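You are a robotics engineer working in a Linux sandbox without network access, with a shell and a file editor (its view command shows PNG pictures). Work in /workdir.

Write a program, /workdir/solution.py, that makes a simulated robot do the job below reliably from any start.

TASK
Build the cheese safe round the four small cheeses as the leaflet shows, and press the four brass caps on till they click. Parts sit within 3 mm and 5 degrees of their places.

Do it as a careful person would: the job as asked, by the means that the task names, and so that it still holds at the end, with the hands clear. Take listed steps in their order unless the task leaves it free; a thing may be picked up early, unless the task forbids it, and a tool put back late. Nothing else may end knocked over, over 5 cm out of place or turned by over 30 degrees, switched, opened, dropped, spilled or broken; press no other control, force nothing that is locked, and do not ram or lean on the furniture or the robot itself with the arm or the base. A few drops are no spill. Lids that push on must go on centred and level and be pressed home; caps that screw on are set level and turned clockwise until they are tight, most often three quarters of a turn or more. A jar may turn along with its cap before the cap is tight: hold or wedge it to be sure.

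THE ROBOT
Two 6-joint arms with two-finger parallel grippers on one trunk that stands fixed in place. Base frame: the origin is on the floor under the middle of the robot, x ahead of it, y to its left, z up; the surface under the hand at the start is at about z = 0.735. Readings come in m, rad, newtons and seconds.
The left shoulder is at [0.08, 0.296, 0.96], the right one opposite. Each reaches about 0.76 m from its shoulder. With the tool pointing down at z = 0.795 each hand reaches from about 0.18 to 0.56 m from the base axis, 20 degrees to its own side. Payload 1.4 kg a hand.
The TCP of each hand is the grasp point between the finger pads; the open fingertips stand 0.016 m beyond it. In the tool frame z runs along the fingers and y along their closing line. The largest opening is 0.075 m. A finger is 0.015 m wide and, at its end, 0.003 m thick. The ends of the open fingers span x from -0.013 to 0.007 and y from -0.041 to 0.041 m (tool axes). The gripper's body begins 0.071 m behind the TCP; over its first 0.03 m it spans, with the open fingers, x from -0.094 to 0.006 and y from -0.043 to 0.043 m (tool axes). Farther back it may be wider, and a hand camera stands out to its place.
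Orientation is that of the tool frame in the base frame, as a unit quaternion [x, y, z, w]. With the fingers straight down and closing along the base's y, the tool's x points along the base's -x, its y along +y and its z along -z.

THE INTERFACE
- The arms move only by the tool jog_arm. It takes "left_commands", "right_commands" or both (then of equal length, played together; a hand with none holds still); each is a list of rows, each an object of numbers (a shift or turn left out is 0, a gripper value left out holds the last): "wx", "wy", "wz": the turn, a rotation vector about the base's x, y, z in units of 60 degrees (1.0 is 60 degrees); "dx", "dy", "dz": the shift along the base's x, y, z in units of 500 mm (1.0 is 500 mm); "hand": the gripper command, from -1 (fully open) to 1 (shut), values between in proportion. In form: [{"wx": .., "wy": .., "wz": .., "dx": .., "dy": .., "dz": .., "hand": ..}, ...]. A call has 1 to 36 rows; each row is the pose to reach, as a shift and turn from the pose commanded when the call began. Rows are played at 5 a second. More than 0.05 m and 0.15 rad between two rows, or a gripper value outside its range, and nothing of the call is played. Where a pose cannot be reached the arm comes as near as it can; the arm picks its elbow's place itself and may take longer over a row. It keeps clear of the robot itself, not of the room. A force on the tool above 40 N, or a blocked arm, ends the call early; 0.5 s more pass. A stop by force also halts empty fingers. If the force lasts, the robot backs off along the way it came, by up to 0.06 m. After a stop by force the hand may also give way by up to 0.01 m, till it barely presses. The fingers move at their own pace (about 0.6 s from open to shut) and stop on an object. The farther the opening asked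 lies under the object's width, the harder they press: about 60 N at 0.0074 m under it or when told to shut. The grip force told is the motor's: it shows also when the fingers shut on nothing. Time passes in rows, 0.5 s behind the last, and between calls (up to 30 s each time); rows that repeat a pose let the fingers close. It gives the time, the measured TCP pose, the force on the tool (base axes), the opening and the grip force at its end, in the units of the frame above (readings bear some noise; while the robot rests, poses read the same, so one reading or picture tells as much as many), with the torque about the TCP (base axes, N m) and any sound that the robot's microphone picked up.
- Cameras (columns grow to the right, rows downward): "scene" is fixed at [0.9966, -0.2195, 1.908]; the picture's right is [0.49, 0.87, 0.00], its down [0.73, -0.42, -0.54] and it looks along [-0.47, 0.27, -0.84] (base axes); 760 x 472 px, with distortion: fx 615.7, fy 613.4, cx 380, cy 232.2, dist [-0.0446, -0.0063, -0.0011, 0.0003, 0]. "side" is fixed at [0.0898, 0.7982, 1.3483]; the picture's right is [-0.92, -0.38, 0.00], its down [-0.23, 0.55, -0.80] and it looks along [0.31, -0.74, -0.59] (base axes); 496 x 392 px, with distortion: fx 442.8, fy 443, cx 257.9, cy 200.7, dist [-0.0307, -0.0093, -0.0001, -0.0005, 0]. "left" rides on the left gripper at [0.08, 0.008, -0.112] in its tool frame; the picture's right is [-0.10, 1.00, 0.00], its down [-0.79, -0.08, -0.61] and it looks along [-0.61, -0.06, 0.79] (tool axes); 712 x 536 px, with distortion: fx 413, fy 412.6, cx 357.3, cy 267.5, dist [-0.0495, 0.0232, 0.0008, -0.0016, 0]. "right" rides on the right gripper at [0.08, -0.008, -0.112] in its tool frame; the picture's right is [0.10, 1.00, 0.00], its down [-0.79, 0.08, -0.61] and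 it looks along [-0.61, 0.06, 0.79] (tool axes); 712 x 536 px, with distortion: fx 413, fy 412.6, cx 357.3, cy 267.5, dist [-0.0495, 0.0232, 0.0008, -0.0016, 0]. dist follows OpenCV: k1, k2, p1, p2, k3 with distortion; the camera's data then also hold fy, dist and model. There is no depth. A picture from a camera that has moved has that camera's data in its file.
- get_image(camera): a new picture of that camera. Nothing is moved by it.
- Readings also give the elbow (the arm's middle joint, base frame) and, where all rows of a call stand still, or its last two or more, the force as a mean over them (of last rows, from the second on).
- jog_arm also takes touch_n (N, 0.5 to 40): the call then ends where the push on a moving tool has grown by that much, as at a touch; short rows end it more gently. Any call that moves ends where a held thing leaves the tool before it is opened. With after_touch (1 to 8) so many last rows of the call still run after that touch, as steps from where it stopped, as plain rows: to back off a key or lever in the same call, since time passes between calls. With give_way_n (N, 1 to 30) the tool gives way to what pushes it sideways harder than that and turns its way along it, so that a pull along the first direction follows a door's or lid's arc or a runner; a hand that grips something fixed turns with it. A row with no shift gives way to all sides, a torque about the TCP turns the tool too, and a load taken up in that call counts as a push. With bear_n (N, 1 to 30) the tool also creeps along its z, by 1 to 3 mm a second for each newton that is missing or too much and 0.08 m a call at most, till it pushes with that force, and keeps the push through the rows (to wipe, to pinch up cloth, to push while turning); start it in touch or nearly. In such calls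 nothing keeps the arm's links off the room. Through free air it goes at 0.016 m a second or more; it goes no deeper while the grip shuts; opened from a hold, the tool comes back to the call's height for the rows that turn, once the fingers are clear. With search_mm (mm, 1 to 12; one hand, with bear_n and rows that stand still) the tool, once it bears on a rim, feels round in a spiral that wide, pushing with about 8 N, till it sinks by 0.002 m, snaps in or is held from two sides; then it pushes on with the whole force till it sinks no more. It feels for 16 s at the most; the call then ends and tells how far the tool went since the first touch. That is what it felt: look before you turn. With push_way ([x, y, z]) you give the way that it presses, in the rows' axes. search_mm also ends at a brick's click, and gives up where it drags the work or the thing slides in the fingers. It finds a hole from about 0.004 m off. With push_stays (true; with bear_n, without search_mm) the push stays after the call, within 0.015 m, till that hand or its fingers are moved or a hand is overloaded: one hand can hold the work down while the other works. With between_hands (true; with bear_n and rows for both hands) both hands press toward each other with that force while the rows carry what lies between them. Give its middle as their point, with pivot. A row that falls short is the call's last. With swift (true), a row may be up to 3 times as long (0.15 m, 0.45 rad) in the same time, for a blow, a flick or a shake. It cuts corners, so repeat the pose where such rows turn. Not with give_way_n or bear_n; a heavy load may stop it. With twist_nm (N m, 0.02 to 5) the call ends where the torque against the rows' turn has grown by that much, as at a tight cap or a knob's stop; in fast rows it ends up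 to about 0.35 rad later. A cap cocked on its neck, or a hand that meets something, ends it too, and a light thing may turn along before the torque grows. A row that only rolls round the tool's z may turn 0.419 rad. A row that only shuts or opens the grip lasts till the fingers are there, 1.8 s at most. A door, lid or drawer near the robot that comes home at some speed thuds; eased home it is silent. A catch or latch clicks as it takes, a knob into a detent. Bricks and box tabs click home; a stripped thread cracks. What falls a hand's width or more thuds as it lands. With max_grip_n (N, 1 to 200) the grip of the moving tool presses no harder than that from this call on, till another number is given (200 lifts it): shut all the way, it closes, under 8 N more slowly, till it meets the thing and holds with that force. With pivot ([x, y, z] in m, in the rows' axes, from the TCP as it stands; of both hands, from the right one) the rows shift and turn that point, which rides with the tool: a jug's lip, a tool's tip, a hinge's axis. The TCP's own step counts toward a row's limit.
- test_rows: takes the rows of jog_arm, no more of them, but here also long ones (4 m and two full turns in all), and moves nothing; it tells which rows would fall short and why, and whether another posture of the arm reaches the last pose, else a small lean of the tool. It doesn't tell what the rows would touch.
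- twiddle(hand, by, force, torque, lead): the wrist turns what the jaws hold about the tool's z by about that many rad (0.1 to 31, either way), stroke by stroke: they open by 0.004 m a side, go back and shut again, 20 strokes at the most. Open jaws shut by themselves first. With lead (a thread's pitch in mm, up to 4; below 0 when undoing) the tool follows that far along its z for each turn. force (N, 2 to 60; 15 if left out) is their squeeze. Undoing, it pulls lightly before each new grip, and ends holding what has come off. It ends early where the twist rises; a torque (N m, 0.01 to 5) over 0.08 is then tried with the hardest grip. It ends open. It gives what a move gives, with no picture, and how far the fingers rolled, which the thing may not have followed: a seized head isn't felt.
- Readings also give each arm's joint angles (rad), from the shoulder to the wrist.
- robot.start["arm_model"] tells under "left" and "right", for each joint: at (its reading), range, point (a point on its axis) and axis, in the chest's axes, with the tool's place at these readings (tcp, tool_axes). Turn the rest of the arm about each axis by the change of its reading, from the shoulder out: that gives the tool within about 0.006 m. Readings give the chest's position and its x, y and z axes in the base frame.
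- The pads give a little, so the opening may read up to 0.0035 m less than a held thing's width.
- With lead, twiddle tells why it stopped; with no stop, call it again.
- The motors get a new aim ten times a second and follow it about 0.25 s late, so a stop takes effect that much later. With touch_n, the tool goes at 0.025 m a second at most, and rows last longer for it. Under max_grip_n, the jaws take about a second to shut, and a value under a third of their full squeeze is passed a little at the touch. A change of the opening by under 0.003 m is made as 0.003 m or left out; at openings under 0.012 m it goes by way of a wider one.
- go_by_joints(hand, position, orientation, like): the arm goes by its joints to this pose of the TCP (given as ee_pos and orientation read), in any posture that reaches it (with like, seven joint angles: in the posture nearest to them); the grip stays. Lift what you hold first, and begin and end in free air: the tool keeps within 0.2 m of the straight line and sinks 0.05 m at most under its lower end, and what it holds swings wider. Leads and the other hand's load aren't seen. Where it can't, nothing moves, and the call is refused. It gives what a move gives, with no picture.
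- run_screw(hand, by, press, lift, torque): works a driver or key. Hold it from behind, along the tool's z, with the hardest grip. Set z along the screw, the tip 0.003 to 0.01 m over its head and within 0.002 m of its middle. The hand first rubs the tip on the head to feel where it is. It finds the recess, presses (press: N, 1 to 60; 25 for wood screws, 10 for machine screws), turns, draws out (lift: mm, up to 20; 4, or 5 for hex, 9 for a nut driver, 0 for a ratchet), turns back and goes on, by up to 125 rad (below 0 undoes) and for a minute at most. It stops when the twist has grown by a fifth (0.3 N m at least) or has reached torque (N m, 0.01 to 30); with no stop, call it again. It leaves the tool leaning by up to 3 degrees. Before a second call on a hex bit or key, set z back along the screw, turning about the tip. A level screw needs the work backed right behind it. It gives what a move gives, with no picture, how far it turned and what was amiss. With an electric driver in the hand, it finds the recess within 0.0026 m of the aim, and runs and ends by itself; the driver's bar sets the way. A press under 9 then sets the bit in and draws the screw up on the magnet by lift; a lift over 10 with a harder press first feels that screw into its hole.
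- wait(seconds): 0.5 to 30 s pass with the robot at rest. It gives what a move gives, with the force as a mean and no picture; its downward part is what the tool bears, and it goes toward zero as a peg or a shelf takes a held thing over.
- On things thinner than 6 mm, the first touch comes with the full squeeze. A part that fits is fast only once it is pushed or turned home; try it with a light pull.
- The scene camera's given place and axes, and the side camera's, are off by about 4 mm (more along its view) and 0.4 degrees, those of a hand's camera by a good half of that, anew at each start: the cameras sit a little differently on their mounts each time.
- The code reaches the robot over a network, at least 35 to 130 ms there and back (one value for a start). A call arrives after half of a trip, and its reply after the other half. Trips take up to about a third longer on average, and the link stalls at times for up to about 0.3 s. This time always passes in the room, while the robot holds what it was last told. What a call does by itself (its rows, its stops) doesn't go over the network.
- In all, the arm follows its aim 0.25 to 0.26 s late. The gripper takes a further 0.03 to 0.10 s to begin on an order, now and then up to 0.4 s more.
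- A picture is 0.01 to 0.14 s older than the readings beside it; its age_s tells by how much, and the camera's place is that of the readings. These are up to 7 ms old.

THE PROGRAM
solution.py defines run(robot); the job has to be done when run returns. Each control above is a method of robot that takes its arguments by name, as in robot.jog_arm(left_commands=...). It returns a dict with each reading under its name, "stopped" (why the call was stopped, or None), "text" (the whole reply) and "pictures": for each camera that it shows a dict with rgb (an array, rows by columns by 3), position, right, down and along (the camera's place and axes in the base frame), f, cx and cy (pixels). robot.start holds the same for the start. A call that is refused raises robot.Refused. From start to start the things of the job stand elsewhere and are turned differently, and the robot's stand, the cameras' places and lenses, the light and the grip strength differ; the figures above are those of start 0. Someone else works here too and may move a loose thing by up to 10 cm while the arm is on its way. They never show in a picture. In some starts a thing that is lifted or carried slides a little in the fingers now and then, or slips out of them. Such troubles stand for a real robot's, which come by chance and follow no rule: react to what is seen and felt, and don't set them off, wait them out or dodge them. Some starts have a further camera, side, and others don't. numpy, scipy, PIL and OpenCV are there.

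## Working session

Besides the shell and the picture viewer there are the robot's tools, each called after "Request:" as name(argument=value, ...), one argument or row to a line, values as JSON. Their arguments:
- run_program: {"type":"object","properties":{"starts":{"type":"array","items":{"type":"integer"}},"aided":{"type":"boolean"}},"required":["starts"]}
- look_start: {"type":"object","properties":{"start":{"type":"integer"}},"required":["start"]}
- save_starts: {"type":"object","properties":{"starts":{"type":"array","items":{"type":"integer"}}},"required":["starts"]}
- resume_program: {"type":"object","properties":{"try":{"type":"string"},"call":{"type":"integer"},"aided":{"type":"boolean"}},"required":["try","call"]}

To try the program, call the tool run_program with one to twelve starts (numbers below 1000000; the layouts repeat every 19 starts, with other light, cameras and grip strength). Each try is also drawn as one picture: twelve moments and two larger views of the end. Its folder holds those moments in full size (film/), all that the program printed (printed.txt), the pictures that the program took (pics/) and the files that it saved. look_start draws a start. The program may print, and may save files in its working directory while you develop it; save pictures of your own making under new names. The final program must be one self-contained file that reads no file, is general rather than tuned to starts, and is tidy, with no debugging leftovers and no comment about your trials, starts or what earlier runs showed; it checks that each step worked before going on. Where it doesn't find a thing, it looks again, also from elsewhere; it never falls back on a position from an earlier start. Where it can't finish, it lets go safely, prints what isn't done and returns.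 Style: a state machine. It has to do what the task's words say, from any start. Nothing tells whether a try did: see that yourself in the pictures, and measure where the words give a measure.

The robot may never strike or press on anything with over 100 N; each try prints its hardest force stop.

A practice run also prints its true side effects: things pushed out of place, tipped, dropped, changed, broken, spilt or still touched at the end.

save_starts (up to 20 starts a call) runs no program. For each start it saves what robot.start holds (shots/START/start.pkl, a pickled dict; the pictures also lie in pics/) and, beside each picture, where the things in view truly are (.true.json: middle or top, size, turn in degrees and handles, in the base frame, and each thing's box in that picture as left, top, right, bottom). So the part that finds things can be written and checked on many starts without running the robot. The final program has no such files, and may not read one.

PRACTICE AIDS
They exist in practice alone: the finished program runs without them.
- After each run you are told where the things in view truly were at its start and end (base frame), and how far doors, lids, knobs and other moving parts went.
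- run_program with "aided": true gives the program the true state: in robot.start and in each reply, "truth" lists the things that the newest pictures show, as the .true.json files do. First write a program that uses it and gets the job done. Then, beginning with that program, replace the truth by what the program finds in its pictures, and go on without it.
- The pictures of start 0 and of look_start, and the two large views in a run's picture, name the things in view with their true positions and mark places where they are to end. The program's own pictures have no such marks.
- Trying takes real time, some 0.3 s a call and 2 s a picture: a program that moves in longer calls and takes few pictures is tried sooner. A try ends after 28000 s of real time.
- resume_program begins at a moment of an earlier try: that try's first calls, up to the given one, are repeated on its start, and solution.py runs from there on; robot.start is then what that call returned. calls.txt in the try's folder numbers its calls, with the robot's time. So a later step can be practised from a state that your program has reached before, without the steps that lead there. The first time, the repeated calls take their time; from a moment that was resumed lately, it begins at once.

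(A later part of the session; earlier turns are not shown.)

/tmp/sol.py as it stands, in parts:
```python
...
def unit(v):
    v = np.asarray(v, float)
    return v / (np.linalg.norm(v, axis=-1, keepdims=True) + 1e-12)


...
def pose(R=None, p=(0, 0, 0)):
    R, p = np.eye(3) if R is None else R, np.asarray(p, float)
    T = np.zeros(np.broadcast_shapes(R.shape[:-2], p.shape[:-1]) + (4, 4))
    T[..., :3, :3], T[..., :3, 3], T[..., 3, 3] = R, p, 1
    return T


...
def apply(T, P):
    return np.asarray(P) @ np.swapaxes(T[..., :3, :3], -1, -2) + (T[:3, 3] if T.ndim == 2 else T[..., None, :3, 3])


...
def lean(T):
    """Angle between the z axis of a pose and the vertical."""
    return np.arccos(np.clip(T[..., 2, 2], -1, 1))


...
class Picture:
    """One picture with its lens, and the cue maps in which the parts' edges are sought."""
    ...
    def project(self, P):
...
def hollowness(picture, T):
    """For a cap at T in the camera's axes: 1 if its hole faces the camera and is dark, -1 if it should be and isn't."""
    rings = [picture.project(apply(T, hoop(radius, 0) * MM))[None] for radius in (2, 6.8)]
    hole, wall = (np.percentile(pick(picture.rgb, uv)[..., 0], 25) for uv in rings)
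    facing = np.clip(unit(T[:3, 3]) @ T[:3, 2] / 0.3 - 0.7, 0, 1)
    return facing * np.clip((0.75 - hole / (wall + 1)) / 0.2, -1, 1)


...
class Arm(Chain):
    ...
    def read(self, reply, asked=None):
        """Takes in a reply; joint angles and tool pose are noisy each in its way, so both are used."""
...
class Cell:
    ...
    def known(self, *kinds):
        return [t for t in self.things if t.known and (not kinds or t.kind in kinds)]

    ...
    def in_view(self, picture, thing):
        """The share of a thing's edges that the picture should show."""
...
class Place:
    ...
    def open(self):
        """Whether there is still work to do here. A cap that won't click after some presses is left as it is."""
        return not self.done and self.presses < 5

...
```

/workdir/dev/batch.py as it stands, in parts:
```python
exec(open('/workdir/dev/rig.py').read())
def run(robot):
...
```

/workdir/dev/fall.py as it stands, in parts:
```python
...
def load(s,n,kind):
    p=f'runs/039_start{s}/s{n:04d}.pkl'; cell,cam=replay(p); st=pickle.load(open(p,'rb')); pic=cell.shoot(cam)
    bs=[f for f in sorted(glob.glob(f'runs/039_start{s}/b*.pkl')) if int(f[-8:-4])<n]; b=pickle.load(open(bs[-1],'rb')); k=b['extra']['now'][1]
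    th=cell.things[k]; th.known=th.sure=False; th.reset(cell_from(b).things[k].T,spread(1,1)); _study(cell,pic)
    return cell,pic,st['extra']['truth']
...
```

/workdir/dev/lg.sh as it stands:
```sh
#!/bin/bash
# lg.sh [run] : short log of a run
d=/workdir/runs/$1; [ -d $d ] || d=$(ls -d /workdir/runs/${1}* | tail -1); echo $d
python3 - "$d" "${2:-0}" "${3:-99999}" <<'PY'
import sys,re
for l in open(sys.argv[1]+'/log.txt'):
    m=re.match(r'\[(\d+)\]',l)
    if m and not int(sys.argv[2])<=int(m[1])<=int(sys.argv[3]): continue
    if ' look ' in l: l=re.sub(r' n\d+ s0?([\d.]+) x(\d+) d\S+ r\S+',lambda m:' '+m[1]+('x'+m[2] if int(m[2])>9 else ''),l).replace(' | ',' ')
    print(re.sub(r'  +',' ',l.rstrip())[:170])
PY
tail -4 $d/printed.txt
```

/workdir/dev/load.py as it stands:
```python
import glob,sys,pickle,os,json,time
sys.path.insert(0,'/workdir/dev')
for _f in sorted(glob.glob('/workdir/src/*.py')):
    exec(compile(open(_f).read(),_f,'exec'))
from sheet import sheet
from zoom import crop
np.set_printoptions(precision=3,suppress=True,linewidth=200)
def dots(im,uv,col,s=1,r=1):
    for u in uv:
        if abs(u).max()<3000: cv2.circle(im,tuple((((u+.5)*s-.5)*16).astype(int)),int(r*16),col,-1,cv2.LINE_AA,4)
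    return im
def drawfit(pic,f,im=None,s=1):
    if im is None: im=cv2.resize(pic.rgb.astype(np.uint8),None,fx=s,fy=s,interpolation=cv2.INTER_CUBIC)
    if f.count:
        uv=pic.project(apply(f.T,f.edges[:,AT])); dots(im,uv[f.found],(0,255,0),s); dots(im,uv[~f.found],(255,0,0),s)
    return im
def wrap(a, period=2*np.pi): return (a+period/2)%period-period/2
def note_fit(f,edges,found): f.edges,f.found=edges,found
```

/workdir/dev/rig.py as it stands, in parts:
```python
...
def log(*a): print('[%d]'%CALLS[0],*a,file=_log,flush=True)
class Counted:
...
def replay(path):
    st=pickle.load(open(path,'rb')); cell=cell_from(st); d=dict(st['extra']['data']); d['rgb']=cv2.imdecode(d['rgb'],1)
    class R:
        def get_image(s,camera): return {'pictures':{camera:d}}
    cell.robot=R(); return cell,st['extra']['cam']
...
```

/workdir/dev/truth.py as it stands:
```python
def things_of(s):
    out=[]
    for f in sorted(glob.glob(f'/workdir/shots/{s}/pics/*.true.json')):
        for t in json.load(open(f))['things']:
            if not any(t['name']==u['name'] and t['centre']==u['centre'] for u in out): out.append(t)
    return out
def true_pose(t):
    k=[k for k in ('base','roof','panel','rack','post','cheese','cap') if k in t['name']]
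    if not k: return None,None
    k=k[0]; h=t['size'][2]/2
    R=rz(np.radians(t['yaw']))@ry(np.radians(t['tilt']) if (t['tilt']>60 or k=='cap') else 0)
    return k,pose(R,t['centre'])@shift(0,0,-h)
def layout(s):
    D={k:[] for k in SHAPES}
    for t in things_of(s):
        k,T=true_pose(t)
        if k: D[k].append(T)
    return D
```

```bash
cd /workdir && grep -n "mishap\|Trouble\|TROUBLE" runs/050_start143/log.txt | head; echo; grep -n -i "mishap\|trouble" runs/050_start140/log.txt | head; tail -15 runs/050_start143/printed.txt; cat dev/rig.py | head -120
```

```text
75:[40] TROUBLE the rack did not go down
650:[499] TROUBLE lost sight of the cap
677:[517] TROUBLE the cap did not go down
706:[538] TROUBLE the cap did not go down

589:[473] TROUBLE stopped in row 7 (right hand): the held thing left the tool; the commanded pose is now the measured one
839:[677] TROUBLE stopped in row 32 (right hand): the force on the tool passed its limit at 40 N (the readings are from after the stop); the commanded pose is now the measured one
869:[703] TROUBLE the cap did not go down
894:[719] TROUBLE the cap did not go down
919:[738] TROUBLE the cap did not go down
T 40 the rack did not go down
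T 499 lost sight of the cap
T 517 the cap did not go down
T 538 the cap did not go down
The cheese safe is built.
770 calls 138 s cpu
# development rig: loads the sources, adds logging, state files and truth helpers
exec(open('/workdir/dev/load.py').read()); exec(open('/workdir/dev/truth.py').read())
import copy
U=np.array([1e3]*3+[1/DEG]*3)
np.set_printoptions(precision=2,suppress=True,linewidth=220)
_log=open('log.txt','w') if '/runs/' in os.getcwd() or not os.getcwd().endswith('workdir') else sys.stdout
CALLS=[0]
def log(*a): print('[%d]'%CALLS[0],*a,file=_log,flush=True)
class Counted:
    def __init__(s,r,n=0): s.r=r; s.start=r.start; s.Refused=r.Refused; CALLS[0]=n; s.last=r.start
    def __getattr__(s,k):
        f=getattr(s.r,k)
        def g(**kw):
            out=f(**kw); CALLS[0]+=1; s.last=out; return out
        return g
def add_thing(cell,k,T,cov):
    th=next(t for t in cell.things if t.kind==k and not t.known); th.reset(T,cov); th.known=th.sure=True; cell.chart(); return th
def seed_from_truth(cell):
    for t in cell.robot.start['truth']:
        k,T=true_pose(t)
        if k:
            tilt=0.05 if k in('base','roof','rack') else 1.0 if t['tilt']==0 else 12
            A=adjoint(shift(0,0,.013*(k=='cheese')))
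            add_thing(cell,k,T,A@spread(np.array([.5,.5,.3]),np.array([tilt,tilt,.01 if k in('cheese','cap') else .5]))@A.T)
ALLSHAPES=[SHAPES[k] for k in ('base','roof','panel','rack','post','cheese','shaded cheese','cap','leaflet','stand','holder')]+[c.shape for v in CLUES.values() for c in v]+[SHAPES['whole post']]
def state_of(cell):
    nodes=cell.belief.nodes; S=[]
    for n in nodes:
        d={k:(('node',nodes.index(v)) if any(v is m for m in nodes) else v) for k,v in n.__dict__.items() if k not in('belief','cell','shape','reply','members','whole','views')}
        if hasattr(n,'members'): d['members']=[nodes.index(m) for m in n.members]
        if hasattr(n,'shape'): d['shape']=ALLSHAPES.index(n.shape)
        S.append((type(n).__name__,d))
    return dict(cov=cell.belief.cov,nodes=S,cameras={k:nodes.index(v) for k,v in cell.cameras.items()},things=[nodes.index(t) for t in cell.things],call=CALLS[0],more={k:v for k,v in cell.__dict__.items() if k in('dropped','unseen','last_loss','snaps','ground')})
def cell_from(st,robot=None):
    cell=Cell.__new__(Cell); cell.robot=robot; cell.belief=B=Belief(); cell.rng=np.random.default_rng(0); B.cov=st['cov'].copy()
    B.nodes=[globals()[c].__new__(globals()[c]) for c,d in st['nodes']]
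    for n,(c,d) in zip(B.nodes,st['nodes']):
        n.belief=B
        for k,v in d.items(): setattr(n,k,B.nodes[v[1]] if isinstance(v,tuple) and len(v)==2 and isinstance(v[0],str) and v[0]=='node' else v.copy() if isinstance(v,np.ndarray) else v)
        if c=='Arm': n.cell=cell
        if c=='Thing': n.handy=d.get('handy',False); n.shape=ALLSHAPES[n.shape]
    for n in B.nodes:
        if isinstance(n,Thing): n.glances=getattr(n,'glances',0); n.fallen=getattr(n,'fallen',False); n.views=[]; n.astray=getattr(n,'astray',False); M=[B.nodes[i] for i in getattr(n,'members',[])]; n.members=[]; n.whole=None; M and n.carry(M)
        if isinstance(n,Arm) and not hasattr(n,'sent'): n.sent=n.aim
    cell.last_loss=PATCHES.mean(0); cell.snaps=0; cell.dropped=[]; cell.watched=[]; cell.ground=0.16+3*np.maximum(CHART[...,0]-.6,0)
    cell.arms={n.side:n for n in B.nodes if isinstance(n,Arm)}; cell.left,cell.right=cell.arms['left'],cell.arms['right']
    cell.cameras={k:B.nodes[i] for k,i in st['cameras'].items()}; cell.things=[B.nodes[i] for i in st['things']]
    cell.__dict__.update(copy.deepcopy(st['more'])); cell.imagined=[]; cell.chart(); lenses(cell)
    return cell
def save(cell,name,**extra): pickle.dump(dict(state_of(cell),extra=extra),open(name,'wb'))
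def name_of(cell,t): return '%s%d'%(t.kind,[u for u in cell.things if u.kind==t.kind].index(t))
_snap,_match,_study=Cell.shoot,Cell.match,Cell.study
FITS=[]
def snap(cell,cam):
    reply=cell.call('get_image',camera=cam); data=reply['pictures'][cam]; cell.pic=Picture(cam,data); cell.truth=reply.get('truth')
    if _log is not sys.stdout: save(cell,'s%04d.pkl'%CALLS[0],cam=cam,truth=cell.truth,data={k:(cv2.imencode('.png',v)[1] if k=='rgb' else v) for k,v in data.items()})
    return cell.pic
def match(cell,pic,t,more=()):
    f=_match(cell,pic,t,more); FITS.append((t,f,pose_step(inv(cell.belief.relative(cell.cameras[pic.camera],t)[0])@f.T)*U)); return f
def study(cell,pic,*wanted):
    FITS.clear(); t0=time.process_time(); seen=_study(cell,pic,*wanted); cam=pic.camera
    log('look',cam,'%.1fs'%(time.process_time()-t0),' | '.join('%s%s n%d s%.2f x%.0f d%.1f,%.1f,%.1f r%.1f'%('' if seen.get(t) else '!',name_of(cell,t),f.count,f.share,f.surprise,*d[:3],np.linalg.norm(d[3:])) for t,f,d in FITS))
    im=cv2.resize(pic.rgb.astype(np.uint8),None,fx=1.5,fy=1.5,interpolation=cv2.INTER_CUBIC)
    for t,f in {t:f for t,f,d in FITS}.items(): drawfit(pic,f,im,1.5)
    cell.overlay=im
    if _log is not sys.stdout: cv2.imwrite('l%04d.jpg'%CALLS[0],im[:,:,::-1])
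    return seen
Cell.shoot=Cell.snap=snap; Cell.match,Cell.study=match,study
def replay(path):
    st=pickle.load(open(path,'rb')); cell=cell_from(st); d=dict(st['extra']['data']); d['rgb']=cv2.imdecode(d['rgb'],1)
    class R:
        def get_image(s,camera): return {'pictures':{camera:d}}
    cell.robot=R(); return cell,st['extra']['cam']
def resume(robot,path):
    st=pickle.load(open(glob.glob('/workdir/runs/'+path)[0],'rb')); return cell_from(st,Counted(robot,st['call'])),st['extra']
note=log
def lenses(cell):
    st=pickle.load(open('/workdir/shots/0/start.pkl','rb')); cell.lenses={k:Picture(k,v) for k,v in st['pictures'].items()}
def save_builder(b,state):
    cell=b.cell; ix=lambda t: None if t is None else cell.things.index(t); P=sum(b.steps,[]) if b.steps else []
    d={k:v for k,v in b.__dict__.items() if k not in('cell','steps','move','arm','thing','how','glances','resume')}
    H=lambda h:[k for k in HANDLING if HANDLING[k] is h][0]
    m=None if not b.move else {k:(v.side if k=='arm' else ix(v) if k=='thing' else H(v) if k=='how' else (P.index(v) if v in P else ('slot',ix(v.carrier.thing),v.local) if isinstance(v,Slot) else v and v.poses) if k=='place' else v) for k,v in b.move.__dict__.items()}
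    save(cell,'b%04d.pkl'%CALLS[0],state=state.__name__,placed=[ix(p.thing) for p in P],done=[p.done for p in P],presses=[p.presses for p in P],resume=b.resume.__name__,now=(b.arm and b.arm.side,ix(b.thing),b.how and H(b.how)),move=m,rest=d)
def load_builder(robot,path):
    cell,ex=resume(robot,path); b=Builder(cell); b.__dict__.update(ex['rest']); b.steps=places(cell.known('base')[0]) if ex['placed'] else []; P=sum(b.steps or [],[])
    for p,i in zip(P,ex['placed']): p.thing=None if i is None else cell.things[i]
    for p,d in zip(P,ex.get('done',[])): p.done=d
    for p,d in zip(P,ex.get('presses',[])): p.presses=d
    if 'done' not in ex:
        for p in P:
            if p.thing: p.fill(p.thing,min(p.seats(),key=lambda T:apart(T,p.thing.T)[1]))
    b.resume=getattr(b,ex.get('resume','choose'))
    if ex['move']:
        b.move=m=Move.__new__(Move); m.__dict__.update(ex['move']); m.arm=b.arm=cell.arms[m.arm]; m.thing=b.thing=cell.things[m.thing]
        m.place=P[m.place] if isinstance(m.place,int) else None if m.place is None else Slot(cell.things[m.place[1]],m.place[2]) if isinstance(m.place,tuple) else Station(m.place); m.how=b.how=HANDLING[m.how]
    if ex.get('now') and ex['now'][0]: b.arm,b.thing,b.how=cell.arms[ex['now'][0]],cell.things[ex['now'][1]],HANDLING[ex['now'][2]]
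    return b,getattr(b,ex['state'])
def describe(b):
    m=b.move; a=["move",b.thing.kind,b.arm.side,round(m.cost,1),b.thing.T[:3,3],type(m.place).__name__,"tilt",round(lean(b.thing.T@m.grip@pose(DOWN))/DEG)]
    return a+([round(lean(b.seat()@m.hold@pose(DOWN))/DEG),b.seat()[:3,3],m.grip[:3,3]/MM,m.short] if m.place else ['STROKE',m.way*1e3,'bank',np.arcsin((b.thing.T@m.grip)[2,1])/DEG])
def true_error(b):
    "error of the estimated part against its carrier, in the seat's axes (aided runs)"
    tr=getattr(b.cell,'truth',None); t=b.thing; base=b.cell.known('base')[0]
    if not tr: return ''
    B=[u for u in tr if 'base' in u['name']]; M=[u for u in tr if t.kind in u['name']]
    if not B or not M: return ''
    Bt=true_pose(B[0])[1]; Bt=min(Bt@about_z(4),key=lambda T:apart(T,base.T)[1]); E=Bt@inv(base.T)@t.T; u=min(M,key=lambda u:np.linalg.norm(u['centre']-E[:3,3]))
    d=(apply(E,(0,0,u['size'][2]/2))-u['centre'])@(Bt@inv(base.T)@b.seat())[:3,:3]/MM
    if np.linalg.norm(d)>40: return ''
    return 'ERR %.1f %.1f %.1f yaw %.1f tilt %.1f/%.1f'%(*d,wrap(heading(E[:3,0])-u['yaw']*DEG,np.pi/2)/DEG*(t.kind not in('cheese','cap')),lean(E)/DEG,u['tilt'])
def drive(b,state,stop=lambda b,s:False,most=8,steps=MOST_STEPS):
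    for _ in range(steps):
        save_builder(b,state); log('==',state.__name__)
        if stop(b,state): return
        try: state=state()
        except Trouble as e:
            log('TROUBLE',e); print('T',CALLS[0],str(e)[:60]); b.mishaps+=1; b.retries+=1; state=b.recover
        b.weary=b.mishaps>=most
        if state is None or b.weary and not (b.arm and b.arm.held) or b.mishaps>most+8: break
```

```bash
cd /workdir && dev/lg.sh 050_start143 470 560 | cut -c1-190
```

```text
/workdir/runs/050_start143
[470] look left 0.5s base0 .79 base0 .81 base0 .81 roof0 .11 roof0 .11 roof0 .74x11 roof0 .93x10
[470] offset [-0.08 0.01 18.61 0.44 -0.3 0.03] ERR -0.3 0.8 1.1 yaw 0.0 tilt 0.5/0.0
[471] look right 0.1s roof0 .94
[471] offset [ 0.11 -0.12 18.44 0.36 -0.32 -0.01] ERR -0.1 0.7 0.9 yaw -0.0 tilt 0.5/0.0
[471] miss [0.5 0.37 0.01] -4.6
[472] nod [-0.43 -0.91 -6.22] [ 4.58 3.61 -1.39]
[472] == press_home
[473] press [-1.33 -1.12 -0.34 -0.05 0.19 -0.13] [-3.98 -3.66 2.23]
[475] look left 0.1s base0 .83 roof0 .96
[475] offset [-0.75 -0.56 1.2 0.1 0.01 0.01] ERR 0.2 0.5 0.7 yaw 0.0 tilt 0.1/0.0
[476] look right 0.1s roof0 .94 base0 .95
[476] offset [-0.66 -0.52 1.26 0.11 -0.02 0.01] ERR 0.2 0.5 0.8 yaw 0.0 tilt 0.1/0.0
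[476] == release
[478] == inspect
[479] look left 0.3s base0 .79 base0 .81 base0 .82 roof0 .97
[479] offset [-0.53 -0.55 0.95 0.01 0.07 0.02] ERR 0.4 0.5 1.4 yaw 0.0 tilt 0.1/0.0
[480] look right 0.1s roof0 .96 base0 .90
[480] offset [-0.45 -0.56 0.94 -0.01 0.04 0.04] ERR 0.5 0.5 1.4 yaw 0.0 tilt 0.0/0.0
[480] == choose
[480] move cap right 5.7 [ 0.6 -0.1 0.74] Place tilt 19 75 [0.51 0.1 0.88] [-12.05 -1.81 11.33] 0.005
[480] == reach
[483] look right 0.0s
[483] again cap [ 0.6 -0.12 0.74]
[483] found cap [ 0.6 -0.12 0.74] 1.35
[483] reach True True 1.5 7.0
[483] == grasp
[485] look right 0.0s cap3 .94
[487] grasp miss [0.6 0.05 0.9 ] opening 16.4
[489] look right 0.0s cap3 1.00
[489] in hand [-0.18 -0.08 1.96 -0.14 1.1 0.19]
[489] == reconsider
[489] reconsider Place [0.51 0.1 0.88] 22 0.005
[489] == carry
[492] look right 0.1s roof0 .86 cap3 .95
[492] offset [ 1.14 -0.52 37.76 -0.27 0.14 -0.05]
[494] look left 0.0s
[494] offset [ 0.85 -0.3 20.31 -0.11 0.1 0.04]
[495] look right 0.1s roof0 .84
[495] offset [ 1.31 -0.71 19.64 -0.28 0.07 0.06]
[495] doubt 1.353088892139465
[496] look right 0.1s roof0 .95
[496] offset [ 1.1 -0.64 19.6 -0.28 0.07 0.1 ]
[496] doubt 1.324001055996952
[498] look left 0.4s base0 .72 base0 .71 base0 .72 roof0 .88
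[498] offset [ 1.08 -0.68 19.58 -0.29 0.07 0.09]
[499] look right 0.1s roof0 1.00
[499] offset [ 0.87 -0.6 19.53 -0.29 0.07 0.12]
[499] doubt 1.3076000591172956
[499] TROUBLE lost sight of the cap
[499] == recover
[500] == reconsider
[500] reconsider Place [0.51 0.1 0.88] 22 0.005
[500] == carry
[502] look right 0.2s roof0 .80 roof0 .82 roof0 .78 cap3 .89
[502] offset [ 2.07 1. 40.19 0.16 0.13 -0.07]
[505] look left 0.4s base0 .70 base0 .72 base0 .72 roof0 .91
[505] offset [-0.2 -0.14 26.19 0.08 0.18 -0.09]
[506] look right 0.1s roof0 1.00 cap3 .88
[506] offset [-0.07 0.11 26.3 -0.06 0.22 0. ]
[506] doubt 1.373096375836912
[507] look right 0.1s roof0 1.00 cap3 .88
[507] offset [ 0.03 0.18 26.34 -0.16 0.23 0.04]
[507] doubt 1.1873789241748944
[508] look right 0.1s roof0 1.00 cap3 .94
[508] offset [ 0.13 0.22 26.37 -0.23 0.2 0.07]
[508] doubt 1.0712488530099877
[508] == lower
[513] look right 0.1s base0 .62 roof0 .98
[513] offset [-0.69 1.02 15.84 0.75 -0.12 0.06]
[513] miss [-0.6 0.47 -0. ] 4.8
[514] nod [-0.49 0.32 0.63] [1.29 3.64 0.76]
[514] == press_home
[515] press [ 0.81 -0.34 11.57 0.84 -0.62 -0.37] [-0.43 -0.31 0.57]
[517] look right 0.1s base0 .78 roof0 1.00
[517] offset [ 0.67 -1.11 13.95 0.28 -0.69 -0.34]
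[517] TROUBLE the cap did not go down
[517] == recover
[519] == reconsider
[519] reconsider Place [0.51 0.1 0.88] 22 0.005
[519] == carry
[521] look right 0.1s roof0 .83 cap3 .89
[521] offset [-1.03 -2.41 37.47 -0.15 0.09 0.16]
[524] look left 0.4s base0 .74 base0 .74 base0 .74 roof0 .91
[524] offset [-0.35 -1.72 26.32 0.19 0.08 0.08]
[525] look right 0.1s roof0 1.00 cap3 .89
[525] offset [-0.94 -1.44 26.48 0.27 0.35 0.22]
[525] doubt 1.4128567631846114
[527] look left 0.4s base0 .70 base0 .73 base0 .74 roof0 .92
[527] offset [-0.96 -1.44 26.45 0.27 0.35 0.22]
[528] look right 0.1s roof0 .99 cap3 .88
[528] offset [-1.01 -1.45 26.43 0.29 0.49 0.27]
[528] doubt 1.2211728721957191
[529] look right 0.1s roof0 .99 cap3 .88
[529] offset [-1.08 -1.43 26.41 0.31 0.57 0.35]
[529] doubt 1.1073390589506296
[529] == lower
[534] look right 0.1s base0 .72 roof0 .98
[534] offset [ 0.73 -0.56 13.5 0.47 -0.1 -0.08]
[534] miss [ 0.77 -0.85 -0. ] 2.5
[535] nod [ 0.94 -1.15 0.58] [-1.45 -3.54 0.44]
[535] == press_home
[536] press [ 2.34 0.19 9.72 0.77 -0.78 -0.6 ] [ 0.95 1.45 -0.07]
[538] look right 0.1s base0 .76
[538] offset [ 2.4 -0.58 10.32 0.52 -0.65 -0.43]
[538] TROUBLE the cap did not go down
[538] == recover
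[540] == reconsider
[540] reconsider Place [0.37 0.12 0.88] 3 0.005
[540] == carry
[542] look right 0.1s roof0 .86 cap3 1.00
[542] offset [-3.33 2.09 37.92 0.34 0.38 -0.06]
[545] look left 0.2s base0 .83 roof0 .95 cap3 .96
[545] offset [-2.62 0.31 26.55 -0.11 0.63 -0.69]
[546] look right 0.1s roof0 .96 cap3 .96
[546] offset [-2.74 0.39 26.45 -0.3 0.99 -0.83]
[546] doubt 0.29511866768066347
[546] == lower
[548] look left 0.2s base0 .85 roof0 .93 cap3 .83
[548] offset [ 0.6 0.45 12.68 0.08 -0.36 -0.26]
[549] look right 0.1s base0 .64
[549] offset [ 0.83 0.54 13.44 0.12 -0.81 0.01]
[549] miss [0.54 0.43 0. ] 2.4
[550] nod [ 0.2 0.33 -3.11] [-0.57 -0.14 -0.47]
[550] == press_home
[551] press [-0.97 -1.58 4.84 -0.08 -0.03 -0.05] [-0.98 -1.24 -0.24]
[553] look left 0.2s base0 .83 roof0 .95 cap3 .87
[553] offset [-1.22 -0.71 4.56 -0.2 0.48 0.05]
[554] look right 0.1s base0 .74
[554] offset [-1.25 -0.53 4.87 -0.2 0.46 0.09]
[554] == release
[556] == inspect
[557] look left 0.2s base0 .80 roof0 .95 cap3 .95
[557] offset [ 0.33 -0.27 -0.49 -0.46 -0.11 -0.16]
[558] look right 0.1s roof0 .81 cap3 .95
[558] offset [ 0.19 0.55 1.39 -1.26 -0.33 -0.02]
[558] == choose
[558] == clinch
[558] clinch left 0.2644247891073956 0.0
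T 517 the cap did not go down
T 538 the cap did not go down
The cheese safe is built.
770 calls 138 s cpu
```

```bash
cd /workdir && dev/lg.sh 050_start140 664 705 | cut -c1-170; cat dev/show.py
```

```text
/workdir/runs/050_start140
[665] look right 0.4s base0 .62x25 base0 .74 base0 .86x11
[665] again cap [0.64 0.02 0.74]
[665] found cap [0.63 0.02 0.74] 1.22
[665] reach True True 13.7 179.8
[665] == survey
[665] == choose
[665] move cap right 7.3 [0.64 0.03 0.74] Place tilt 48 40 [0.55 0.05 0.88] [-7.22 -0. 15.89] 0.005
[665] == reach
[668] look right 0.1s base0 .88
[668] again cap [0.63 0.02 0.74]
[668] found cap [0.63 0.02 0.74] 1.18
[668] reach True True 1.2 1.8
[668] == grasp
[670] look right 0.3s base0 .79 base0 .78 base0 .77 cap2 .81
[674] grasp miss [ 1.49 -1.71 1.16] opening 16.7
[676] look right 0.1s base0 .81x11 cap2 1.00
[676] in hand [-0.62 0.14 1.95 -0.51 3.41 -0.69]
[676] == reconsider
[676] reconsider Place [0.55 0.05 0.88] 6 0.005
[676] == carry
[677] TROUBLE stopped in row 32 (right hand): the force on the tool passed its limit at 40 N (the readings are from after the stop); the commanded pose is now the measure
[677] == recover
[680] == reconsider
[680] reconsider Place [0.55 0.05 0.88] 6 0.005
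[680] == carry
[682] look right 0.3s roof0 .34 roof0 .36x12 roof0 .76 cap2 .96
[682] offset [-10.28 21.59 2.91 8.09 3.1 0.34]
[685] look left 0.2s roof0 .94 cap2 .36 cap2 .46 cap2 .51 cap2 .46x14 cap2 .74
[685] offset [-10.75 -2.5 18.39 0.31 8.99 1.74]
[686] look right 0.2s roof0 .50x13 roof0 .72 roof0 .73 cap2 1.00x22
[686] offset [-3.34 -1.55 20.54 2.02 6.09 0.84]
[686] doubt 0.358494957192496
[686] == lower
[691] look left 0.2s roof0 .94 !cap2 .41 !cap2 .30 !cap2 .62 !cap2 .41 !cap2 .49
[691] offset [ 3.45 -8.68 27.1 -3.11 -0.65 -0.1 ]
[692] look right 0.2s roof0 .89 base0 1.00 cap2 1.00
[692] offset [ 3.07 -9.71 27.08 -2.98 -0.46 -0.42]
[692] miss [ 2.44 -8.39 -0.01] 16.1
[697] look left 0.2s roof0 .95 !cap2 .33 !cap2 .42 !cap2 .37 !cap2 .50 !cap2 .45
[697] offset [ 1.35 -0.17 19.53 -0.59 -0.84 0.11]
[698] look right 0.1s roof0 .84 base0 1.00 cap2 1.00
[698] offset [ 0.48 -0.89 19.74 -0.72 -0.62 -0.15]
[698] miss [ 0.12 -0.1 -0.01] 8.7
[699] nod [ 2.14 -1. 7.55] [-3.29 -1.68 2.39]
[699] == press_home
[700] press [ 3.34 -2.59 16.02 -1.22 -1.65 0.3 ] [-4.84 -1.28 -0.28]
[702] look left 0.2s roof0 .89 !cap2 .39 !cap2 .51 !cap2 .37 !cap2 .39 !cap2 .46
[702] offset [ 2.43 0.12 22.04 -0.18 -1.02 0.27]
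[703] look right 0.2s roof0 .85 base0 1.00 cap2 1.00
[703] offset [ 2.9 0.81 21.73 -0.22 -0.59 0.14]
[703] TROUBLE the cap did not go down
[703] == recover
[705] == reconsider
[705] reconsider Place [0.55 0.05 0.88] 6 0.005
[705] == carry
T 719 the cap did not go down
T 738 the cap did not go down
The cheese safe is built.
807 calls 134 s cpu
import sys,glob,cv2,numpy as np
# show.py RUN n n n ... : sheet of look overlays
d=sorted(glob.glob('/workdir/runs/%s*'%sys.argv[1]),key=lambda s:(s.endswith(sys.argv[1]),s))[-1]; ims=[]
for n in sys.argv[2:]:
    im=cv2.imread('%s/l%04d.jpg'%(d,int(n))); im=cv2.resize(im,(800,602),interpolation=cv2.INTER_AREA); cv2.putText(im,n,(5,20),0,.7,(0,255,255),2); ims.append(im)
c=1 if len(ims)==1 else 2 if len(ims)<5 else 3
while len(ims)%c: ims.append(ims[0]*0)
S=np.vstack([np.hstack(ims[i:i+c]) for i in range(0,len(ims),c)]); s=min(1,1500/S.shape[1])
cv2.imwrite('/workdir/v/a.png',cv2.resize(S,None,fx=s,fy=s,interpolation=cv2.INTER_AREA))
```

```bash
cd /workdir && cat > dev/t_flip.py <<'EOF'
exec(open('/workdir/dev/rig.py').read())
import sys
tiles=[]
for n in (665,668,670,676):
    cell,cam=replay('runs/050_start140/s%04d.pkl'%n)
    pic=Picture(cam,cell.robot.get_image(cam)['pictures'][cam])
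    eye=cell.cameras[cam].T
    caps=[t for t in cell.things if t.kind=='cap' and t.known and not t.home]
    t=min(caps,key=lambda t:np.linalg.norm(t.middle-(0.63,0.02,0.75)))
    uv=pic.project(apply(inv(eye),t.middle)[None])[0]
    x,y=uv.astype(int); im=pic.rgb.astype(np.uint8)
    im=np.pad(im,((70,70),(70,70),(0,0)))
    tiles.append(cv2.resize(im[y:y+140,x:x+140],(420,420),interpolation=cv2.INTER_CUBIC))
    print(n,t.middle,t.T[:3,2], unit((inv(eye)@t.T)[:3,3])@(inv(eye)@t.T)[:3,2])
cv2.imwrite('v/a.png',np.hstack(tiles)[:,:,::-1])
EOF
python3 dev/t_flip.py; grep -n '"cap"\|bare cap' src/25_parts.py
```

```text
665 [0.64 0.02 0.74] [ 0.51  0.86 -0.01] 0.8506728379893629
668 [0.63 0.02 0.74] [-0.51 -0.86  0.04] -0.9175319374442358
670 [0.63 0.02 0.74] [-0.48 -0.87  0.04] -0.9849135639434345
676 [0.63 0.01 0.77] [-0.48 -0.87  0.09] -0.99126361156288
104:          "post": post_shape(False), "whole post": post_shape(True), "cap": cap_shape(True), "bare cap": cap_shape(False),
```

View /workdir/v/a.png

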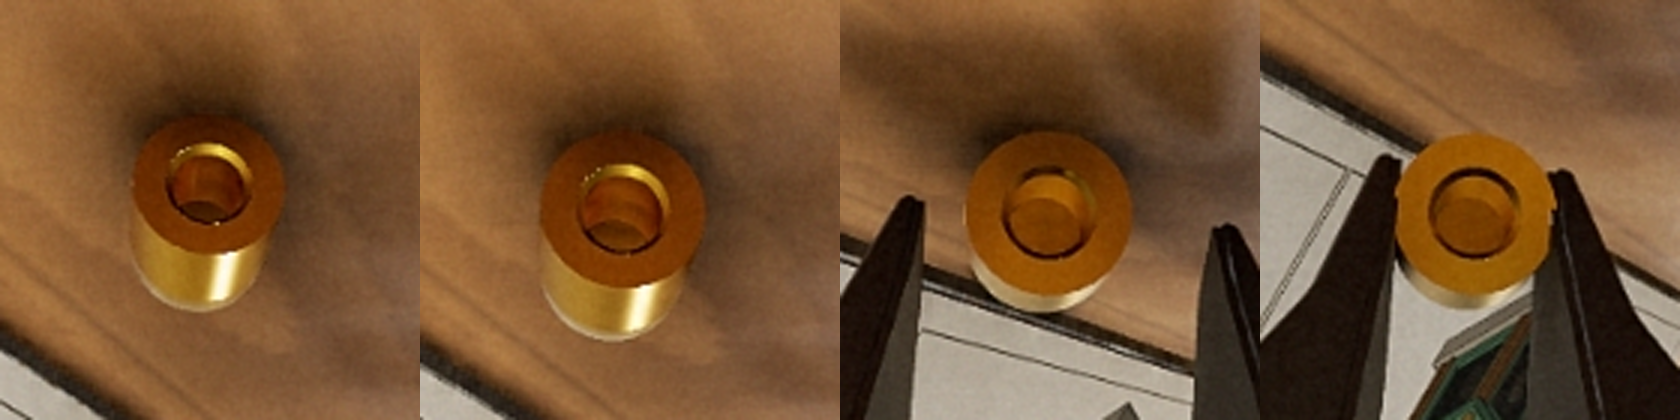

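```bash
cd /workdir && grep -n "def cap_shape" -A14 src/25_parts.py; cat dev/truth.py | head -30; ls -d runs/* | wc -l; ls -d runs/04* runs/05* | tr '\n' ' '; cat src/30_camera.py | sed -n 1,84p
```

```text
83:def cap_shape(hole):
84-    body = drum((9, 0), (9, 15.4), (6.2, 20), (1, 24), sides=20)
85-    return Shape([body], [circle(4.9, 0, ANY, hole=True, count=10, facing=-0.3 * UP)] * hole, [(body, SHINY)])
86-
87-
88-def leaflet_shape():
89-    """The card leans back from its lower edge, which runs along y."""
90-    corners = np.array([(0, 210, 5), (0, -210, 5), (149, -210, 262), (149, 210, 262)])
91-    card = Solid(np.vstack([corners, corners + (3, 0, -2)]) * MM)
92-    foot = box((0, 190), 210, (0, 3))
93-    struts = Solid(np.vstack([card.corners, foot.corners]) * (1, 0.5, 1))
94-    edges = [line(corners[k], corners[(k + 1) % 4], corners.mean(0) - corners[k], (0, 0, 0), ANY, 14) for k in (1, 2, 3)]
95-    return Shape([card, foot, struts], edges + [oblong(95, 210, 3, WHITE, at=(95, 0), pitch=10)], rough=1.5)
96-
97-
def things_of(s):
    out=[]
    for f in sorted(glob.glob(f'/workdir/shots/{s}/pics/*.true.json')):
        for t in json.load(open(f))['things']:
            if not any(t['name']==u['name'] and t['centre']==u['centre'] for u in out): out.append(t)
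    return out
def true_pose(t):
    k=[k for k in ('base','roof','panel','rack','post','cheese','cap') if k in t['name']]
    if not k: return None,None
    k=k[0]; h=t['size'][2]/2
    R=rz(np.radians(t['yaw']))@ry(np.radians(t['tilt']) if (t['tilt']>60 or k=='cap') else 0)
    return k,pose(R,t['centre'])@shift(0,0,-h)
def layout(s):
    D={k:[] for k in SHAPES}
    for t in things_of(s):
        k,T=true_pose(t)
        if k: D[k].append(T)
    return D
115
runs/040_start103 runs/041_start106 runs/042_start71 runs/043_start71 runs/044_start71 runs/045_start107 runs/046_start106 runs/047_start101 runs/047_start108 runs/048_start101 runs/049_start114 runs/049_start115 runs/049_start118 runs/049_start119 runs/049_start120 runs/049_start125 runs/049_start127 runs/049_start129 runs/049_start130 runs/050_start135 runs/050_start136 runs/050_start140 runs/050_start141 runs/050_start142 runs/050_start143 runs/050_start145 runs/050_start147 runs/050_start150 
# ---------------------------------------------------------------- pictures

class Picture:
    """One picture with its lens, and the cue maps in which the parts' edges are sought."""

    def __init__(self, camera, data):
        self.camera = camera
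        self.rgb = np.asarray(data["rgb"], np.float32)
        self.focal = np.array([data["f"], data.get("fy", data["f"])])
        self.centre = np.array([data["cx"], data["cy"]]) - 0.5
        self.dist = np.asarray(data.get("dist", np.zeros(5)), float)
        self.size = np.array(self.rgb.shape[1::-1])
        u, _, v = np.linalg.svd(np.array([data["right"], data["down"], data["along"]]).T)
        self.given = pose(u @ v, data["position"])
        self.maps = {}

    def project(self, P):
        xy = P[..., :2] / np.maximum(P[..., 2:], 1e-3)
        x, y = xy[..., 0], xy[..., 1]
        k1, k2, p1, p2 = self.dist[:4]
        r = np.minimum(x * x + y * y, 1.6)
        gain = 1 + r * (k1 + k2 * r)
        bent = np.stack([x * gain + 2 * p1 * x * y + p2 * (r + 2 * x * x),
                         y * gain + 2 * p2 * x * y + p1 * (r + 2 * y * y)], -1)
        return bent * self.focal + self.centre

    def rays(self, uv):
        K = np.array([[self.focal[0], 0, self.centre[0]], [0, self.focal[1], self.centre[1]], [0, 0, 1]])
        xy = cv2.undistortPoints(np.asarray(uv, float).reshape(-1, 1, 2), K, self.dist).reshape(-1, 2)
        return np.c_[xy, np.ones(len(xy))]

    def shows(self, P, border=4):
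        uv = self.project(P)
        return (P[..., 2] > 0.02) & np.all((uv > border) & (uv < self.size - 1 - border), -1)

    def cues(self, blur):
        """Maps in which a part stands out by about one from what is round it."""
        if blur not in self.maps:
            if blur == 0:
                r, g, b = cv2.split(np.log(cv2.GaussianBlur(self.rgb, (0, 0), 0.7) + 12))
                light, green, brass = (r + g + b) / 3, (g - r) / 0.3, (0.3 * r + 0.7 * g - b) / 0.35
                self.maps[0] = np.stack([b / 0.45, green, light / 0.25, brass, -light / 0.5, light / 0.2, green, brass])
            else:
                self.maps[blur] = np.stack([cv2.GaussianBlur(m, (0, 0), blur) for m in self.cues(0)])
        return self.maps[blur]

    def tints(self):
        """Maps, from 0 to 1, of how well each pixel has the kit's colours."""
        def above(x, width):
            return np.clip(0.5 + x / width, 0, 1)

        def blurred(image, width):
            return cv2.GaussianBlur(image, (0, 0), width)

        r, g, b = cv2.split(np.log(blurred(self.rgb, 0.7) + 12))
        red, yellow, light = r - g, g - b, (r + g + b) / 3
        grain = blurred(np.abs(light - blurred(light, 2)), 2.5)
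        neutral = above(0.17 - red, 0.1) * above(red + 0.1, 0.08) * above(0.33 - yellow, 0.14)
        return np.stack([neutral * above(light - 4.85, 0.5),
                         above(-0.1 - red, 0.1) * above(yellow + 0.03, 0.1),
                         above(yellow - 0.72, 0.3) * above(0.58 - red, 0.2),
                         above(4.4 - light, 0.5) * above(red - 0.15, 0.2),
                         above(grain - 0.06, 0.08) * blurred(above(yellow - 0.25, 0.2) * above(0.35 - red, 0.1), 2),
                         above(yellow - 0.48, 0.3) * above(red - 0.03, 0.1)])


def pick(image, uv):
    uv = uv.astype(np.float32)
    return cv2.remap(image, uv[..., 0], uv[..., 1], cv2.INTER_LINEAR, borderMode=cv2.BORDER_REPLICATE)


def contrast(maps, cue, inside, outside):
    """How well the cue maps step down from the inside points to the outside ones; edges run along axis 1."""
    step = np.zeros(inside.shape[:2], np.float32)
    for c in np.unique(cue):
        own = cue == c
        d = pick(maps[c], inside[:, own]) - pick(maps[c], outside[:, own])
        if c == SHINY:
            d = np.maximum(d, 0.6 * (pick(maps[LIGHT], inside[:, own]) - pick(maps[LIGHT], outside[:, own])))
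        step[:, own] = np.abs(d) * 0.7 if c == ANY else d
    return np.clip(step, -0.4, 1)
```

```bash
cd /workdir && cat > dev/t_flip.py <<'EOF'
exec(open('/workdir/dev/rig.py').read())
import sys
rows=[]
for d in sorted(glob.glob('runs/049*')+glob.glob('runs/050*')):
    L=open(d+'/log.txt').read().split('\n')
    ns=sorted({int(l[1:l.index(']')]) for l in L if ' found cap' in l or ' look ' in l and ' cap' in l})
    for n in ns:
        f=d+'/s%04d.pkl'%n
        if not os.path.exists(f): continue
        st=pickle.load(open(f,'rb'))
        if st['extra']['cam'] not in SIDES or not st['extra']['truth']: continue
        cell,cam=replay(f); pic=None; eye=cell.cameras[cam].T
        for t in cell.known('cap'):
            if t.home or lean(t.T)<1 or t.T[2,3]>0.80: continue
            C=inv(eye)@t.T
            if np.linalg.norm(C[:3,3])>0.4: continue
            pic=pic or Picture(cam,cell.robot.get_image(cam)['pictures'][cam])
            if cell.in_view(pic,t)<0.6: continue
            tr=[u for u in st['extra']['truth'] if 'cap' in u['name']]
            if not tr: continue
            u=min(tr,key=lambda u:np.linalg.norm(u['centre']-t.middle))
            if np.linalg.norm(u['centre']-t.middle)>0.015: continue
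            rows.append(dict(f=f,cam=cam,k=cell.things.index(t),C=C,agree=true_pose(u)[1][:3,2]@t.T[:3,2],facing=unit(C[:3,3])@C[:3,2],held=bool(t.hand),dist=np.linalg.norm(C[:3,3])))
pickle.dump(rows,open('/tmp/caprows.pkl','wb'))
a=np.array([r['agree'] for r in rows]); print(len(rows),np.histogram(a,[-1,-.8,-.3,.3,.8,1.01])[0])
print(np.histogram([r['facing'] for r in rows],np.arange(-1,1.01,.2))[0])
print([(r['f'][5:],round(r['agree'],1)) for r in rows if r['agree']<0.5][:40])
EOF
time python3 dev/t_flip.py
```

```text
136 [ 1  3 29  5 98]
[11  7  6  8 11 18 31 18  6 20]
[('049_start114/s0494.pkl', np.float64(-0.2)), ('049_start115/s0630.pkl', np.float64(0.1)), ('049_start115/s0632.pkl', np.float64(-0.3)), ('049_start115/s0639.pkl', np.float64(-0.0)), ('049_start115/s0642.pkl', np.float64(-0.0)), ('049_start115/s0644.pkl', np.float64(-0.0)), ('049_start118/s0604.pkl', np.float64(0.4)), ('049_start120/s0014.pkl', np.float64(-0.8)), ('049_start120/s0544.pkl', np.float64(0.3)), ('049_start127/s0760.pkl', np.float64(0.1)), ('049_start127/s0769.pkl', np.float64(-0.1)), ('049_start127/s0772.pkl', np.float64(-0.0)), ('049_start127/s0774.pkl', np.float64(-0.0)), ('049_start127/s0778.pkl', np.float64(0.0)), ('049_start129/s0684.pkl', np.float64(0.2)), ('049_start130/s0638.pkl', np.float64(-0.3)), ('050_start135/s0544.pkl', np.float64(0.3)), ('050_start140/s0605.pkl', np.float64(0.1)), ('050_start140/s0607.pkl', np.float64(-0.0)), ('050_start140/s0614.pkl', np.float64(-0.0)), ('050_start140/s0617.pkl', np.float64(-0.0)), ('050_start140/s0619.pkl', np.float64(0.0)), ('050_start140/s0623.pkl', np.float64(0.1)), ('050_start141/s0679.pkl', np.float64(-1.0)), ('050_start141/s0688.pkl', np.float64(0.0)), ('050_start141/s0691.pkl', np.float64(0.0)), ('050_start141/s0693.pkl', np.float64(-0.0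)), ('050_start142/s0583.pkl', np.float64(0.3)), ('050_start143/s0010.pkl', np.float64(-0.7)), ('050_start143/s0715.pkl', np.float64(0.0)), ('050_start143/s0718.pkl', np.float64(-0.3)), ('050_start143/s0725.pkl', np.float64(-0.0)), ('050_start143/s0729.pkl', np.float64(-0.0)), ('050_start143/s0731.pkl', np.float64(0.0)), ('050_start143/s0735.pkl', np.float64(0.0)), ('050_start145/s0542.pkl', np.float64(0.3)), ('050_start147/s0553.pkl', np.float64(-0.0))]
real	0m40.048s
user	0m37.987s
sys	0m1.664s
```

```bash
cd /workdir && cat > dev/t_flip2.py <<'EOF'
exec(open('/workdir/dev/rig.py').read())
rows=[r for r in pickle.load(open('/tmp/caprows.pkl','rb')) if abs(r['facing'])>0.45]
rows.sort(key=lambda r:r['facing'])
FLIP=pose(rx(np.pi),(0,0,0.024))
tiles=[]
for i,r in enumerate(rows):
    st=pickle.load(open(r['f'],'rb')); d=dict(st['extra']['data']); d['rgb']=cv2.imdecode(d['rgb'],1); pic=Picture(r['cam'],d)
    C=r['C']; mid=apply(C,(0,0,0.012)); uv=pic.project(mid[None])[0]; h=int(413*0.018/mid[2])
    x,y=uv.astype(int); im=np.pad(pic.rgb.astype(np.uint8),((h,h),(h,h),(0,0)))
    t=cv2.resize(im[y:y+2*h,x:x+2*h],(150,150),interpolation=cv2.INTER_CUBIC).copy()
    H=C if r['facing']>0 else C@FLIP
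    cv2.putText(t,'%d %.2f h%.1f'%(i,r['facing'],hollowness(pic,H)),(2,12),0,.42,(0,255,255),1); tiles.append(t)
c=10
while len(tiles)%c: tiles.append(tiles[0]*0)
cv2.imwrite('v/a.png',np.vstack([np.hstack(tiles[i:i+c]) for i in range(0,len(tiles),c)])[:,:,::-1])
EOF
python3 dev/t_flip2.py
```

```text
(no output)
```

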